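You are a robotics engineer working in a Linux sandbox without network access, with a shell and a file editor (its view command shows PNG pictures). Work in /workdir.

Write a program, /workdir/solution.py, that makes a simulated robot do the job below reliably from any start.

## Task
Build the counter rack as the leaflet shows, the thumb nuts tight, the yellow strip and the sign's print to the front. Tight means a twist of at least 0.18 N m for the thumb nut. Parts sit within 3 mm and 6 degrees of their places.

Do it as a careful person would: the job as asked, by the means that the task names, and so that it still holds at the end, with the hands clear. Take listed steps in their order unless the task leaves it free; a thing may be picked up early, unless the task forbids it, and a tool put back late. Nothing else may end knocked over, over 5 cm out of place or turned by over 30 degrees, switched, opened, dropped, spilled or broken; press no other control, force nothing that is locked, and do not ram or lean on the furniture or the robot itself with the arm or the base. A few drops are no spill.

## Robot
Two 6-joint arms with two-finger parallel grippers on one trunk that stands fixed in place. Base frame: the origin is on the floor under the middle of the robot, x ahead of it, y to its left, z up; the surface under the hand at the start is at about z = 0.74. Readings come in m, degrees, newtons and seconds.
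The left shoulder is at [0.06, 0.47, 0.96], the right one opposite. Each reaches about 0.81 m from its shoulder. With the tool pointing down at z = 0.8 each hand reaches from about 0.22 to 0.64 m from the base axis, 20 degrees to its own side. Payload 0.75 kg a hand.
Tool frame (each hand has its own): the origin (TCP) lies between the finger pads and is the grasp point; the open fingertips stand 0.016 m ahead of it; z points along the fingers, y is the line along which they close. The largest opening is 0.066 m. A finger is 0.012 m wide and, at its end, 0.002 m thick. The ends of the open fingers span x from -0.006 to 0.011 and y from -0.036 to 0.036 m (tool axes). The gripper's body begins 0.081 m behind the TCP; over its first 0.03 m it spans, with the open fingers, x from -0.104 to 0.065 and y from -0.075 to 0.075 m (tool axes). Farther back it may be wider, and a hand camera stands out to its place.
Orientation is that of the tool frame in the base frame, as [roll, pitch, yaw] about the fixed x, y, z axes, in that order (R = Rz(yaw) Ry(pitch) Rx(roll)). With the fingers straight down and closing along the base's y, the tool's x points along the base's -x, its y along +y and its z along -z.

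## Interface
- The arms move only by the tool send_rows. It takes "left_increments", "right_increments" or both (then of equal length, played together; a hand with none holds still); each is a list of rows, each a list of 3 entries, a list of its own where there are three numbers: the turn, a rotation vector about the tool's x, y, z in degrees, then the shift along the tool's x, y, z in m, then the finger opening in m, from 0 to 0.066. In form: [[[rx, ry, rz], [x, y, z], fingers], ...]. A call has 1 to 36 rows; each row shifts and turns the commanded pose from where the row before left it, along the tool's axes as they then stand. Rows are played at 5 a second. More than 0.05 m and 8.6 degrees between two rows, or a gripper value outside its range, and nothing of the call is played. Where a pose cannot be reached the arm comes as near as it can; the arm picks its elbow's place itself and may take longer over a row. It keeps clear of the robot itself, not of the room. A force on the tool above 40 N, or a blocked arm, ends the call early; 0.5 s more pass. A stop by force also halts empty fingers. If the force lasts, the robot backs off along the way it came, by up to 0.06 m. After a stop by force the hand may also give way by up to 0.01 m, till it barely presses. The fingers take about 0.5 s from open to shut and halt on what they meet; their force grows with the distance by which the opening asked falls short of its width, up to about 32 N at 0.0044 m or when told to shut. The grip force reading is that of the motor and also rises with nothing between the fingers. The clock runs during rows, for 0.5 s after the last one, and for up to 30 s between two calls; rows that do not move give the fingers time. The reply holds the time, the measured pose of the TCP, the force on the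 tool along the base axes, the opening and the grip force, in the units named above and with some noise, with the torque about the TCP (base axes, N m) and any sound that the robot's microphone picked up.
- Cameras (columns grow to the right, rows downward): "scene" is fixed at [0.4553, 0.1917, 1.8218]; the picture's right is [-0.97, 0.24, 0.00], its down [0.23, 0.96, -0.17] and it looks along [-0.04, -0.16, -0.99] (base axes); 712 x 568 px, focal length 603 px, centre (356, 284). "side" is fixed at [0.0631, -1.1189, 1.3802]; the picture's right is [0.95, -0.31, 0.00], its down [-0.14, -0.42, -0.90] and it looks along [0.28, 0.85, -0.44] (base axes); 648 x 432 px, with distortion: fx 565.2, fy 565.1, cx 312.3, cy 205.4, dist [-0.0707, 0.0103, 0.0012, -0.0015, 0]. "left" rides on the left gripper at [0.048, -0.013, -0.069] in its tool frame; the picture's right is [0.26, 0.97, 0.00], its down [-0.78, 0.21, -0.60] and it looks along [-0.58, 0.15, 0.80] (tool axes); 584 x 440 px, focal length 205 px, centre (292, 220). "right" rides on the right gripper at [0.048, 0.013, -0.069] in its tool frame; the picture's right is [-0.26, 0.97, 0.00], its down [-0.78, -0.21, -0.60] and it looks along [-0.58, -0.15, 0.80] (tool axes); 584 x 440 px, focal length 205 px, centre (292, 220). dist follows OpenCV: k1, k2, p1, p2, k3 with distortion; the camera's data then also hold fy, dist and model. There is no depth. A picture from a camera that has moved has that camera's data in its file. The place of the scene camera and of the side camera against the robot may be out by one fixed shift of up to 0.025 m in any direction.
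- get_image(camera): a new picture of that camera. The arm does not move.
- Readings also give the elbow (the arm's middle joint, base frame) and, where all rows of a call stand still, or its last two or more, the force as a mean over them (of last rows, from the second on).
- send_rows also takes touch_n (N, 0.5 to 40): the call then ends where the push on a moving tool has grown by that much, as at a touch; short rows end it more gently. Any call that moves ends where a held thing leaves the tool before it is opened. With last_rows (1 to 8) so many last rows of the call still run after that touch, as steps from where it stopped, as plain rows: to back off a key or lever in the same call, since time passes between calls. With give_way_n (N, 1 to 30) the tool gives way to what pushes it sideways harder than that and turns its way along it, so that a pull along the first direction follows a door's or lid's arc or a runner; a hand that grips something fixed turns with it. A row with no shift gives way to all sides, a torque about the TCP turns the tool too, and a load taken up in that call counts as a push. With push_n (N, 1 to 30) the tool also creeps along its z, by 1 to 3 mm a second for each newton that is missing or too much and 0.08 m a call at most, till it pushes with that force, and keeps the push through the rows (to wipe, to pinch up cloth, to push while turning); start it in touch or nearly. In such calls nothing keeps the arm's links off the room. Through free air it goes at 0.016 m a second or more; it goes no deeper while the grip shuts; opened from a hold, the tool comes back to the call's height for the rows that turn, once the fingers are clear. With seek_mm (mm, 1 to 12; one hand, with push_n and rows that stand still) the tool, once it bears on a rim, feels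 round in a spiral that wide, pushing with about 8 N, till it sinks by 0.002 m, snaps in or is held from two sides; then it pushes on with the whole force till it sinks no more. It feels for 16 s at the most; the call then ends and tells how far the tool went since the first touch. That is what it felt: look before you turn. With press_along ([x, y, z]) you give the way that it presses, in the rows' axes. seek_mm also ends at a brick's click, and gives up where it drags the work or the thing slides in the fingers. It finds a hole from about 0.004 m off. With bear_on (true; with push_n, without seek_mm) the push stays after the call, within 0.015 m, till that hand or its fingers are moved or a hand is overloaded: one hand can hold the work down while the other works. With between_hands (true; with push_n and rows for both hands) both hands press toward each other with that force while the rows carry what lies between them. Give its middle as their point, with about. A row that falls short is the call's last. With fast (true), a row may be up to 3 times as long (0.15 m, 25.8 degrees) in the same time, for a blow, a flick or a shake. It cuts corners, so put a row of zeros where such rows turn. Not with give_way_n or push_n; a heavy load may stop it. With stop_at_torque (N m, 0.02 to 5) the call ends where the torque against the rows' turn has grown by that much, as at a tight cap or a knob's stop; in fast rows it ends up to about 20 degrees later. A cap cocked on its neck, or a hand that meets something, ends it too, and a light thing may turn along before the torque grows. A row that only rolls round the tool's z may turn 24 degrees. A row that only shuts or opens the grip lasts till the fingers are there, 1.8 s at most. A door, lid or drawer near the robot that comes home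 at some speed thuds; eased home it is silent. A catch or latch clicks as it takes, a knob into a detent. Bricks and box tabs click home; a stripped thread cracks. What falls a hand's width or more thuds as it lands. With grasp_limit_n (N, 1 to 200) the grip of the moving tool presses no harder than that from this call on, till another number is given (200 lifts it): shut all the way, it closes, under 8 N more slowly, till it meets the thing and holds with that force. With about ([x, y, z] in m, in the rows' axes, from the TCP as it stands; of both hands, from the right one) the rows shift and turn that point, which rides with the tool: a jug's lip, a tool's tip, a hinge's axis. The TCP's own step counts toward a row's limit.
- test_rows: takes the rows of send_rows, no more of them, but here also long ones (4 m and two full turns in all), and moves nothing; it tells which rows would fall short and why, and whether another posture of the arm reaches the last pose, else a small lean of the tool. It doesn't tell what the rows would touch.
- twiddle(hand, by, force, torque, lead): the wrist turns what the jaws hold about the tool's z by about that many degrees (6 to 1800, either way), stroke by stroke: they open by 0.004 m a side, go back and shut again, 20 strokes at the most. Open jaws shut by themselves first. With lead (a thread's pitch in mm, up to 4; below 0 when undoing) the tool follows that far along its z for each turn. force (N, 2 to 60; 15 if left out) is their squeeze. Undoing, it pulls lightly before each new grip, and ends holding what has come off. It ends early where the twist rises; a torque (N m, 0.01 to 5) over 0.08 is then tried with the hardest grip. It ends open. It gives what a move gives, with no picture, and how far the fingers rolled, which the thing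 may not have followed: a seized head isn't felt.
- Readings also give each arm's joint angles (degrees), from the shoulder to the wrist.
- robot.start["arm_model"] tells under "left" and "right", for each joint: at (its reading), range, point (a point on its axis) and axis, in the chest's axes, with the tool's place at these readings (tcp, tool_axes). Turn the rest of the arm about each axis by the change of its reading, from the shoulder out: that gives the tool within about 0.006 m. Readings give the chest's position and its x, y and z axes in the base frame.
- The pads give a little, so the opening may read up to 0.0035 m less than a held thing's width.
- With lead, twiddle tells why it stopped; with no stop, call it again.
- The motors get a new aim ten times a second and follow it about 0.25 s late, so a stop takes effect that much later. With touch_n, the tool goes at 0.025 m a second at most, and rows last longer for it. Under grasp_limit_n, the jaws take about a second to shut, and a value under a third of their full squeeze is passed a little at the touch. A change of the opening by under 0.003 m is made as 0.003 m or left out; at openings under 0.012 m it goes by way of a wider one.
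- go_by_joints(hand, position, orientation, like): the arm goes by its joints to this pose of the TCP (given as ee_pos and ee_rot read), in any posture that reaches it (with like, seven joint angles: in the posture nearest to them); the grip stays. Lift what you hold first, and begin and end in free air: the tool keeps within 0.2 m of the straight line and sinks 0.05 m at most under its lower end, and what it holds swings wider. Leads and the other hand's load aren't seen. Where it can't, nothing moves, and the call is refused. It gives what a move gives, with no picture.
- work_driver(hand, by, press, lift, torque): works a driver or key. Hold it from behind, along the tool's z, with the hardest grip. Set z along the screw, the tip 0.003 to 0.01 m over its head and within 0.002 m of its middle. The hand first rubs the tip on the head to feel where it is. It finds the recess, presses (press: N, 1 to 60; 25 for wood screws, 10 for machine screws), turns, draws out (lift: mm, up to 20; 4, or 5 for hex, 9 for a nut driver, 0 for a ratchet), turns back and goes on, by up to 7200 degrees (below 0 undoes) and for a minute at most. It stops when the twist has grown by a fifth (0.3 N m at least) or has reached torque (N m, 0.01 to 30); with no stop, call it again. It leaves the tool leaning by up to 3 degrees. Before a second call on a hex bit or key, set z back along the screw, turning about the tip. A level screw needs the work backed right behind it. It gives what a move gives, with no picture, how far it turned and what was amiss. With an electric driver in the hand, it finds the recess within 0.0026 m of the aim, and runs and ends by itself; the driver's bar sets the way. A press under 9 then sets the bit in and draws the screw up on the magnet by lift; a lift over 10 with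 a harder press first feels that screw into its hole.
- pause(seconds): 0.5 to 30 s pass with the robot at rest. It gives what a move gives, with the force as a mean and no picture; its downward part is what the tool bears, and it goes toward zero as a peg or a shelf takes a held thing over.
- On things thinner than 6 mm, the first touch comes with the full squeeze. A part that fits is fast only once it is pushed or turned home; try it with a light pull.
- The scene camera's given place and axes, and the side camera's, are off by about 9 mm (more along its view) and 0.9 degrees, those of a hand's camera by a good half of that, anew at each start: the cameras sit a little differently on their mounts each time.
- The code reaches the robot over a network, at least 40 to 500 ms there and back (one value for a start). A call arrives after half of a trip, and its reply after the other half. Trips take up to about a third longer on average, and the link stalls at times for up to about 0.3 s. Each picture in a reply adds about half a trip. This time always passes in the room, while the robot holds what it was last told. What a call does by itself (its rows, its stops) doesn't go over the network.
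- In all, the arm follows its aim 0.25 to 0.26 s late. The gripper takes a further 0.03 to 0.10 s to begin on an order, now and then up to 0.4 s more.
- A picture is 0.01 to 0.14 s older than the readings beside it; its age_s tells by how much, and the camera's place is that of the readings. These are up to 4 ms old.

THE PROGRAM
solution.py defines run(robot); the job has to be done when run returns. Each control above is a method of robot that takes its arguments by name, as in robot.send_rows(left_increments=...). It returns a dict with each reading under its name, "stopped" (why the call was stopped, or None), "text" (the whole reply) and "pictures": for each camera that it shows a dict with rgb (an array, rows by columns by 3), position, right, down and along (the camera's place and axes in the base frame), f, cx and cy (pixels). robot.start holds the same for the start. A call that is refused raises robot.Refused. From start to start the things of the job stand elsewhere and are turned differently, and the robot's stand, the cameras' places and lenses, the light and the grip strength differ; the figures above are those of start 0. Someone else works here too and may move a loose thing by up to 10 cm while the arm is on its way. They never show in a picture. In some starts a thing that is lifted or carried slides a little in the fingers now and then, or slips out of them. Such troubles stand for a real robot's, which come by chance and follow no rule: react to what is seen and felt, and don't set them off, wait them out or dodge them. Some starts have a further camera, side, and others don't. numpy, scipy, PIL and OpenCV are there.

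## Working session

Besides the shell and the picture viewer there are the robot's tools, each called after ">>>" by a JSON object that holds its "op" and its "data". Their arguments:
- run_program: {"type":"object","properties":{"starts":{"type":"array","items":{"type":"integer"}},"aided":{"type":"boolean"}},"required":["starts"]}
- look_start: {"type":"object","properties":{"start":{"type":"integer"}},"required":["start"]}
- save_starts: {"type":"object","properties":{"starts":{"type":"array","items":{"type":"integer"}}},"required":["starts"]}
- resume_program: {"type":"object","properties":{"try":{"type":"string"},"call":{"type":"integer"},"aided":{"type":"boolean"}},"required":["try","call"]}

Start 0 reads:
t: 0.0
left_ee_pos: [0.3324, 0.1218, 1.0025]
left_ee_rot: [179.5, -0.4, 180.0]
left_wrist_force: [0.1, 0.3, -0.2]
left_wrist_torque: [0.05, 0.03, 0.02]
left_opening: 0.066
left_gripper_force: 0.1
left_joint angles: [52.0, 17.3, 0.0, 77.8, 0.1, 85.6, 51.9]
left_elbow: [0.1502, 0.355, 1.2289]
right_ee_pos: [0.3215, -0.1485, 1.049]
right_ee_rot: [-179.5, -0.4, -179.8]
right_wrist_force: [0.3, -0.6, -0.5]
right_wrist_torque: [0.04, -0.05, -0.03]
right_opening: 0.066
right_gripper_force: 0.1
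right_joint angles: [50.9, 11.2, 0.0, 77.7, 0.0, 91.8, 50.7]
right_elbow: [0.1342, -0.3791, 1.243]
chest position: [-0.0, -0.0001, 0.9599]
chest axes: [[1.0, 0.0004, 0.0], [-0.0004, 1.0, 0.0], [0.0, 0.0, 1.0]]
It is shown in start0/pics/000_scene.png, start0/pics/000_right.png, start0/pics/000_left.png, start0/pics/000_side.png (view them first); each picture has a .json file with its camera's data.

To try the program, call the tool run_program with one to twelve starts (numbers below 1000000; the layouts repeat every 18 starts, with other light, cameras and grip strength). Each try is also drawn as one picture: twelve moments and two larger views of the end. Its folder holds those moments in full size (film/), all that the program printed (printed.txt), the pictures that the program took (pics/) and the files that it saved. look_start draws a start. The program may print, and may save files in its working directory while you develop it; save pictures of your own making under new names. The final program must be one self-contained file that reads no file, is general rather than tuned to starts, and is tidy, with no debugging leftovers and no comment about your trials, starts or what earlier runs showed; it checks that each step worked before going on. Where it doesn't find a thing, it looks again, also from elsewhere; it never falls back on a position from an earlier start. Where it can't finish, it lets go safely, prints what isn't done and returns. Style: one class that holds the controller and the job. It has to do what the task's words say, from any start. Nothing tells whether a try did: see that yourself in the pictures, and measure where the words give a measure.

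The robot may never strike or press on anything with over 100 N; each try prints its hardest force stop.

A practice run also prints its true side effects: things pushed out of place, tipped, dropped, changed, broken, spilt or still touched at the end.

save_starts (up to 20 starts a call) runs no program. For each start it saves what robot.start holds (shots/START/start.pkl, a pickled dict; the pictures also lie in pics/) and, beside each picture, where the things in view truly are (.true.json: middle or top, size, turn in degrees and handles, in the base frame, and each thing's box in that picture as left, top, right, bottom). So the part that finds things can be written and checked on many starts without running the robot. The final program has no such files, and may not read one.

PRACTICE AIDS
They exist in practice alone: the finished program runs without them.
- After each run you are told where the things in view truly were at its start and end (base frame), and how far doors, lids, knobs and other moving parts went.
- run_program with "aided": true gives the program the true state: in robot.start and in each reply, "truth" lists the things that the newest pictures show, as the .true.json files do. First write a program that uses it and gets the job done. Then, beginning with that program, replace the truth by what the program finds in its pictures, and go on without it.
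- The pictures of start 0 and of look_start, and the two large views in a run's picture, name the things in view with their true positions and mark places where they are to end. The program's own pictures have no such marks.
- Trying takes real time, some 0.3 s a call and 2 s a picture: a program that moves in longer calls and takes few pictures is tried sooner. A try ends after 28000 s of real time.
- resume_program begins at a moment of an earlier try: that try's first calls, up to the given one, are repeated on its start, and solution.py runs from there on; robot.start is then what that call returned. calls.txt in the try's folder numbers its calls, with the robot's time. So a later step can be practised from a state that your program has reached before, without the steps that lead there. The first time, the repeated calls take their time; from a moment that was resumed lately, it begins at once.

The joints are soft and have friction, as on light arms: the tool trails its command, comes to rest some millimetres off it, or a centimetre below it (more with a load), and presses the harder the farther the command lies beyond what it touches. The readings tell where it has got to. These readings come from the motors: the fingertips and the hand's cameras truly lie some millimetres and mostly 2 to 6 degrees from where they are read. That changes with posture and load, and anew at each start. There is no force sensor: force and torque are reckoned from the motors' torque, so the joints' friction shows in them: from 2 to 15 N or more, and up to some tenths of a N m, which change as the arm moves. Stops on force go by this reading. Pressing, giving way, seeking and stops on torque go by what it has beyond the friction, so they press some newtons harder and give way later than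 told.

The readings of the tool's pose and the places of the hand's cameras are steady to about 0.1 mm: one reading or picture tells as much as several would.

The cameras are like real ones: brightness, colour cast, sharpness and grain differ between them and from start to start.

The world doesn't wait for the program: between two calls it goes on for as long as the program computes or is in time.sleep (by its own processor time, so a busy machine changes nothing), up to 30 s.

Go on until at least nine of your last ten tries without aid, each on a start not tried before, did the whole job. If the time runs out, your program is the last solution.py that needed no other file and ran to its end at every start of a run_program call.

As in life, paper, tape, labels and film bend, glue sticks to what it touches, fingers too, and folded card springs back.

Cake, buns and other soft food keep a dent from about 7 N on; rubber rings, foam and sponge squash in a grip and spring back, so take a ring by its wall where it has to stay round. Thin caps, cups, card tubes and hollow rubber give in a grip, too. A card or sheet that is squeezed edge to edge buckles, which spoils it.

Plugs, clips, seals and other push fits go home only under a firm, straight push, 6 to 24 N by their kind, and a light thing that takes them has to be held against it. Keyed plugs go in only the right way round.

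```bash
cd /workdir; ls -laR . | head -60; nproc; free -g; python3 -V; python3 -c "import cv2, scipy, numpy; print(cv2.__version__, scipy.__version__, numpy.__version__)"; pip list 2>/dev/null
```

```text
.:
total 16
drwxr-xr-x  4 agent agent 4096 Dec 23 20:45 .
drwxr-xr-x 22 root  root  4096 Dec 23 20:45 ..
drwxr-xr-x  2 agent agent 4096 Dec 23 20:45 pics
drwxr-xr-x  3 agent agent 4096 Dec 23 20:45 start0

./pics:
total 8
drwxr-xr-x 2 agent agent 4096 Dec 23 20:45 .
drwxr-xr-x 4 agent agent 4096 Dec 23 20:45 ..

./start0:
total 12
drwxr-xr-x 3 agent agent 4096 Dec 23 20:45 .
drwxr-xr-x 4 agent agent 4096 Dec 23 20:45 ..
drwxr-xr-x 2 agent agent 4096 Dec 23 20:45 pics

./start0/pics:
total 1672
drwxr-xr-x 2 agent agent   4096 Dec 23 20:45 .
drwxr-xr-x 3 agent agent   4096 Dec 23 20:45 ..
-rw-r--r-- 1 agent agent    197 Jan  1  1970 000_left.json
-rw-r--r-- 1 agent agent 394609 Jan  1  1970 000_left.png
-rw-r--r-- 1 agent agent    198 Jan  1  1970 000_right.json
-rw-r--r-- 1 agent agent 317803 Jan  1  1970 000_right.png
-rw-r--r-- 1 agent agent    198 Jan  1  1970 000_scene.json
-rw-r--r-- 1 agent agent 598165 Jan  1  1970 000_scene.png
-rw-r--r-- 1 agent agent    278 Jan  1  1970 000_side.json
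-rw-r--r-- 1 agent agent 367238 Jan  1  1970 000_side.png
2
               total        used        free      shared  buff/cache   available
Mem:               3           0           3           0           0           3
Swap:              0           0           0
Python 3.13.15
4.12.0 1.16.1 2.3.5
```

View /workdir/start0/pics/000_scene.png

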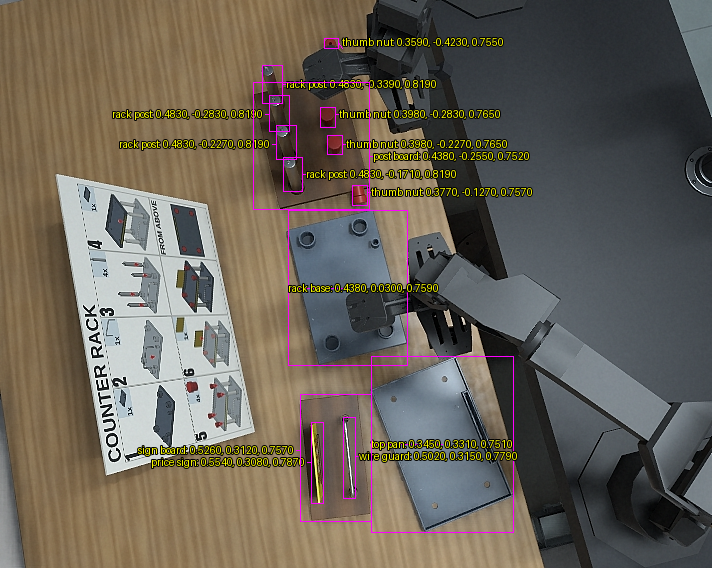

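View /workdir/start0/pics/000_side.png

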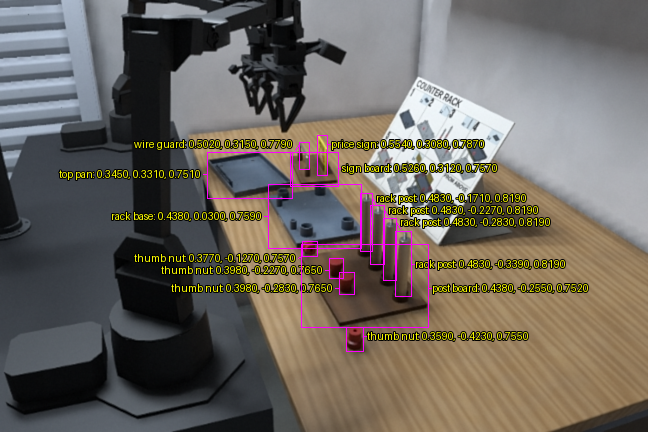

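View /workdir/start0/pics/000_left.png

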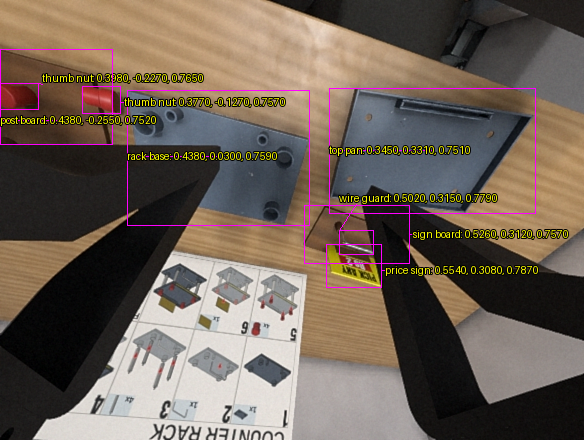

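View /workdir/start0/pics/000_right.png

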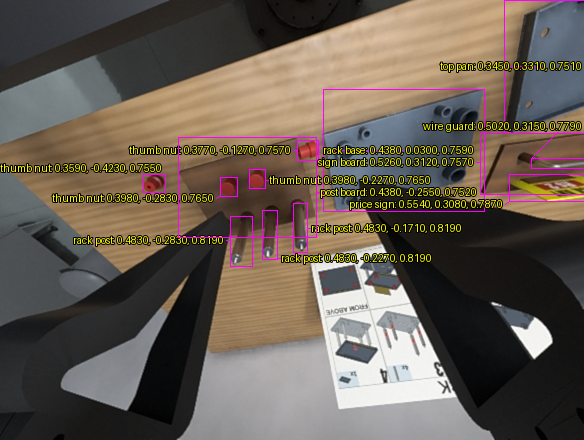

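>>> {"op": "save_starts", "data": {"starts": [0,1,2,3,4,5,6,7,8,9,10,11,12,13,14,15,16,17]}}

```text
shots/0: start.pkl, pics/000_scene.true.json, pics/000_right.true.json, pics/000_left.true.json, pics/000_side.true.json
shots/1: start.pkl, pics/000_scene.true.json, pics/000_right.true.json, pics/000_left.true.json, pics/000_side.true.json
shots/2: start.pkl, pics/000_scene.true.json, pics/000_right.true.json, pics/000_left.true.json, pics/000_side.true.json
shots/3: start.pkl, pics/000_scene.true.json, pics/000_right.true.json, pics/000_left.true.json, pics/000_side.true.json
shots/4: start.pkl, pics/000_scene.true.json, pics/000_right.true.json, pics/000_left.true.json, pics/000_side.true.json
shots/5: start.pkl, pics/000_scene.true.json, pics/000_right.true.json, pics/000_left.true.json, pics/000_side.true.json
shots/6: start.pkl, pics/000_scene.true.json, pics/000_right.true.json, pics/000_left.true.json, pics/000_side.true.json
shots/7: start.pkl, pics/000_scene.true.json, pics/000_right.true.json, pics/000_left.true.json, pics/000_side.true.json
shots/8: start.pkl, pics/000_scene.true.json, pics/000_right.true.json, pics/000_left.true.json, pics/000_side.true.json
shots/9: start.pkl, pics/000_scene.true.json, pics/000_right.true.json, pics/000_left.true.json, pics/000_side.true.json
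shots/10: start.pkl, pics/000_scene.true.json, pics/000_right.true.json, pics/000_left.true.json, pics/000_side.true.json
shots/11: start.pkl, pics/000_scene.true.json, pics/000_right.true.json, pics/000_left.true.json, pics/000_side.true.json
shots/12: start.pkl, pics/000_scene.true.json, pics/000_right.true.json, pics/000_left.true.json, pics/000_side.true.json
shots/13: start.pkl, pics/000_scene.true.json, pics/000_right.true.json, pics/000_left.true.json, pics/000_side.true.json
shots/14: start.pkl, pics/000_scene.true.json, pics/000_right.true.json, pics/000_left.true.json, pics/000_side.true.json
shots/15: start.pkl, pics/000_scene.true.json, pics/000_right.true.json, pics/000_left.true.json, pics/000_side.true.json
shots/16: start.pkl, pics/000_scene.true.json, pics/000_right.true.json, pics/000_left.true.json, pics/000_side.true.json
shots/17: start.pkl, pics/000_scene.true.json, pics/000_right.true.json, pics/000_left.true.json, pics/000_side.true.json
```

```bash
cd /workdir; cat start0/pics/*.json; ls -R shots | head -40
```

```text
{"position": [0.2856, 0.108, 1.0727], "right": [-0.2567, 0.9664, 0.0078], "down": [0.7795, 0.2023, 0.5929], "along": [0.5714, 0.1583, -0.8053], "f": 205.1, "cx": 292.0, "cy": 220.0, "age_s": 0.023}{"position": [0.2738, -0.135, 1.118], "right": [0.2522, 0.9675, -0.0134], "down": [0.7802, -0.1951, 0.5944], "along": [0.5724, -0.1604, -0.8041], "f": 205.1, "cx": 292.0, "cy": 220.0, "age_s": 0.02}{"position": [0.4553, 0.1917, 1.8218], "right": [-0.9714, 0.2376, 0.0], "down": [0.2342, 0.9573, -0.1694], "along": [-0.0403, -0.1646, -0.9855], "f": 603.4, "cx": 356.0, "cy": 284.0, "age_s": 0.067}{"position": [0.0631, -1.1189, 1.3802], "right": [0.9509, -0.3096, 0.0], "down": [-0.1377, -0.4229, -0.8956], "along": [0.2773, 0.8516, -0.4448],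 "f": 565.2, "cx": 312.3, "cy": 205.4, "fy": 565.1, "dist": [-0.0707, 0.0103, 0.0012, -0.0015, 0], "model": "radial", "age_s": 0.067}shots:
0
1
10
11
12
13
14
15
16
17
2
3
4
5
6
7
8
9

shots/0:
pics
start.pkl

shots/0/pics:
000_left.json
000_left.png
000_left.true.json
000_right.json
000_right.png
000_right.true.json
000_scene.json
000_scene.png
000_scene.true.json
000_side.json
000_side.png
000_side.true.json

shots/1:
pics
```

```bash
cd /workdir; cat shots/0/pics/000_scene.true.json; echo; python3 -c "
import pickle
d=pickle.load(open('shots/0/start.pkl','rb'))
for k,v in d.items():
    if k=='pictures':
        for c,p in v.items(): print(c,{a:(b if a!='rgb' else b.shape) for a,b in p.items()})
    else: print(k,':',v)
"
```

```text
{"time_s": 0.0, "things": [{"name": "rack base", "centre": [0.438, 0.03, 0.759], "size": [0.25, 0.16, 0.038], "yaw": -90.0, "tilt": 0, "foot_top_z": [0.74, 0.778], "box": [288, 210, 407, 365]}, {"name": "top pan", "centre": [0.345, 0.331, 0.751], "size": [0.25, 0.16, 0.022], "yaw": 97.0, "tilt": 0, "foot_top_z": [0.74, 0.762], "box": [371, 356, 513, 532]}, {"name": "rack post", "centre": [0.483, -0.171, 0.819], "size": [0.02, 0.02, 0.138], "yaw": -90.0, "tilt": 0, "foot_top_z": [0.75, 0.888], "box": [283, 157, 302, 191]}, {"name": "rack post", "centre": [0.483, -0.227, 0.819], "size": [0.02, 0.02, 0.138], "yaw": -90.0, "tilt": 0, "foot_top_z": [0.75, 0.888], "box": [276, 125, 296, 159]}, {"name": "rack post", "centre": [0.483, -0.283, 0.819], "size": [0.02, 0.02, 0.138], "yaw": -90.0, "tilt": 0, "foot_top_z": [0.75, 0.888], "box": [269, 95, 289, 131]}, {"name": "rack post", "centre": [0.483, -0.339, 0.819], "size": [0.02, 0.02, 0.138], "yaw": -90.0, "tilt": 0, "foot_top_z": [0.75, 0.888], "box": [262, 65, 282, 103]}, {"name": "wire guard",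 "centre": [0.502, 0.315, 0.779], "size": [0.126, 0.006, 0.058], "yaw": -97.0, "tilt": 0, "foot_top_z": [0.75, 0.808], "box": [343, 417, 355, 498]}, {"name": "price sign", "centre": [0.554, 0.308, 0.787], "size": [0.12, 0.003, 0.075], "yaw": -97.0, "tilt": 0, "foot_top_z": [0.75, 0.825], "box": [311, 422, 323, 503]}, {"name": "thumb nut", "centre": [0.377, -0.127, 0.757], "size": [0.028, 0.028, 0.031], "yaw": -148.0, "tilt": 106, "foot_top_z": [0.735, 0.779], "box": [352, 185, 367, 205]}, {"name": "thumb nut", "centre": [0.398, -0.227, 0.765], "size": [0.028, 0.028, 0.031], "yaw": 90.0, "tilt": 0, "foot_top_z": [0.75, 0.781], "box": [327, 135, 342, 154]}, {"name": "thumb nut", "centre": [0.398, -0.283, 0.765], "size": [0.028, 0.028, 0.031], "yaw": 90.0, "tilt": 0, "foot_top_z": [0.75, 0.781], "box": [320, 107, 335, 127]}, {"name": "thumb nut", "centre": [0.359, -0.423, 0.755], "size": [0.028, 0.028, 0.031], "yaw": 85.0, "tilt": 180, "foot_top_z": [0.74, 0.771], "box": [324, 38, 338, 48]}, {"name": "post board", "centre": [0.438, -0.255, 0.752], "size": [0.23, 0.17, 0.024], "yaw": -90.0, "tilt": 0, "foot_top_z": [0.74, 0.764], "box": [253, 82, 369, 209]}, {"name": "sign board", "centre": [0.526, 0.312, 0.757], "size": [0.2, 0.1, 0.034], "yaw": -97.0, "tilt": 0, "foot_top_z": [0.74, 0.774], "box": [300, 394, 371, 521]}]}
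stopped : None
text : t: 0.0
left_ee_pos: [0.3324, 0.1218, 1.0025]
left_ee_rot: [179.5, -0.4, 180.0]
left_wrist_force: [0.1, 0.3, -0.2]
left_wrist_torque: [0.05, 0.03, 0.02]
left_opening: 0.066
left_gripper_force: 0.1
left_joint angles: [52.0, 17.3, 0.0, 77.8, 0.1, 85.6, 51.9]
left_elbow: [0.1502, 0.355, 1.2289]
right_ee_pos: [0.3215, -0.1485, 1.049]
right_ee_rot: [-179.5, -0.4, -179.8]
right_wrist_force: [0.3, -0.6, -0.5]
right_wrist_torque: [0.04, -0.05, -0.03]
right_opening: 0.066
right_gripper_force: 0.1
right_joint angles: [50.9, 11.2, 0.0, 77.7, 0.0, 91.8, 50.7]
right_elbow: [0.1342, -0.3791, 1.243]
chest position: [-0.0, -0.0001, 0.9599]
chest axes: [[1.0, 0.0004, 0.0], [-0.0004, 1.0, 0.0], [0.0, 0.0, 1.0]]
t : 0.0
left_ee_pos : [0.3324, 0.1218, 1.0025]
left_ee_rot : [179.5, -0.4, 180.0]
left_wrist_force : [0.1, 0.3, -0.2]
left_wrist_torque : [0.05, 0.03, 0.02]
left_opening : 0.066
left_gripper_force : 0.1
left_joint angles : [52.0, 17.3, 0.0, 77.8, 0.1, 85.6, 51.9]
left_elbow : [0.1502, 0.355, 1.2289]
right_ee_pos : [0.3215, -0.1485, 1.049]
right_ee_rot : [-179.5, -0.4, -179.8]
right_wrist_force : [0.3, -0.6, -0.5]
right_wrist_torque : [0.04, -0.05, -0.03]
right_opening : 0.066
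right_gripper_force : 0.1
right_joint angles : [50.9, 11.2, 0.0, 77.7, 0.0, 91.8, 50.7]
right_elbow : [0.1342, -0.3791, 1.243]
chest position : [-0.0, -0.0001, 0.9599]
chest axes : [[1.0, 0.0004, 0.0], [-0.0004, 1.0, 0.0], [0.0, 0.0, 1.0]]
scene {'position': array([0.4553, 0.1917, 1.8218]), 'right': array([-0.9714,  0.2376,  0.    ]), 'down': array([ 0.2342,  0.9573, -0.1694]), 'along': array([-0.0403, -0.1646, -0.9855]), 'f': 603.4, 'cx': 356.0, 'cy': 284.0, 'age_s': 0.067, 'rgb': (568, 712, 3)}
right {'position': array([ 0.2738, -0.135 ,  1.118 ]), 'right': array([ 0.2522,  0.9675, -0.0134]), 'down': array([ 0.7802, -0.1951,  0.5944]), 'along': array([ 0.5724, -0.1604, -0.8041]), 'f': 205.1, 'cx': 292.0, 'cy': 220.0, 'age_s': 0.02, 'rgb': (440, 584, 3)}
left {'position': array([0.2856, 0.108 , 1.0727]), 'right': array([-0.2567,  0.9664,  0.0078]), 'down': array([0.7795, 0.2023, 0.5929]), 'along': array([ 0.5714,  0.1583, -0.8053]), 'f': 205.1, 'cx': 292.0, 'cy': 220.0, 'age_s': 0.023, 'rgb': (440, 584, 3)}
side {'position': array([ 0.0631, -1.1189,  1.3802]), 'right': array([ 0.9509, -0.3096,  0.    ]), 'down': array([-0.1377, -0.4229, -0.8956]), 'along': array([ 0.2773,  0.8516, -0.4448]), 'f': 565.2, 'cx': 312.3, 'cy': 205.4, 'fy': 565.1, 'dist': array([-0.0707,  0.0103,  0.0012, -0.0015,  0.    ]), 'model': 'radial', 'age_s': 0.067, 'rgb': (432, 648, 3)}
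arm_model : {'left': {'at': [51.96, 17.26, 0.0, 77.81, 0.05, 85.62, 51.91], 'range': [[-175.0, 175.0], [-104.0, 70.0], [0.0, 0.0], [2.0, 178.0], [-175.0, 175.0], [-105.0, 126.0], [-175.0, 175.0]], 'point': [[0.06, 0.47, -0.048], [0.06, 0.47, 0.0], [0.06, 0.47, 0.0], [0.1499, 0.3551, 0.2688], [0.2727, 0.1982, 0.2511], [0.334, 0.1198, 0.2423], [0.3332, 0.1207, 0.1376]], 'axis': [[0.0, 0.0, -1.0], [0.7876, 0.6162, 0.0], [0.0, 0.0, 0.0], [0.7876, 0.6162, 0.0], [-0.6138, 0.7845, 0.0883], [0.7875, 0.6163, -0.0009], [0.0081, -0.0089, 0.9999]], 'slides': [False, False, False, False, False, False, False], 'tcp': [0.3325, 0.1215, 0.0426], 'tool_axes': [[-1.0, 0.0, 0.0073], [0.0001, 1.0, 0.0089], [-0.0073, 0.0089, -0.9999]]}, 'right': {'at': [50.89, 11.21, 0.0, 77.68, -0.01, 91.81, 50.7], 'range': [[-175.0, 175.0], [-104.0, 70.0], [0.0, 0.0], [2.0, 178.0], [-175.0, 175.0], [-105.0, 126.0], [-175.0, 175.0]], 'point': [[0.06, -0.47, -0.0481], [0.06, -0.47, 0.0], [0.06, -0.47, 0.0], [0.1336, -0.3794, 0.2827], [0.2598, -0.2243, 0.2866], [0.3229, -0.1467, 0.2885], [0.3221, -0.1477, 0.1838]], 'axis': [[0.0, 0.0, 1.0], [-0.7759, 0.6308, 0.0], [0.0, 0.0, 0.0], [-0.7759, 0.6308, 0.0], [0.6307, 0.7758, 0.0194], [-0.7759, 0.6309, -0.0001], [-0.0076, -0.0096, -0.9999]], 'slides': [False, False, False, False, False, False, False], 'tcp': [0.3214, -0.1486, 0.0888], 'tool_axes': [[-1.0, -0.0024, 0.0069], [-0.0025, 1.0, -0.0096], [-0.0069, -0.0096, -0.9999]]}}
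```

```bash
cd /workdir; mkdir -p tmp; cat > tools_v.py <<'E'
import cv2, numpy as np, sys
def crop(path, box, scale, out, rot=0):
    im=cv2.imread(path)
    x0,y0,x1,y1=box
    c=im[max(y0,0):y1,max(x0,0):x1]
    c=cv2.resize(c,None,fx=scale,fy=scale,interpolation=cv2.INTER_CUBIC)
    if rot: c=np.ascontiguousarray(np.rot90(c,rot))
    cv2.imwrite(out,c)
if __name__=='__main__':
    a=sys.argv
    crop(a[1],[int(x) for x in a[2].split(',')],float(a[3]),a[4],int(a[5]) if len(a)>5 else 0)
E
python3 tools_v.py shots/0/pics/000_scene.png 50,165,265,485 4.5 tmp/a.png 3
python3 tools_v.py shots/0/pics/000_scene.png 240,30,530,545 2.6 tmp/b.png 3
```

```text
(no output)
```

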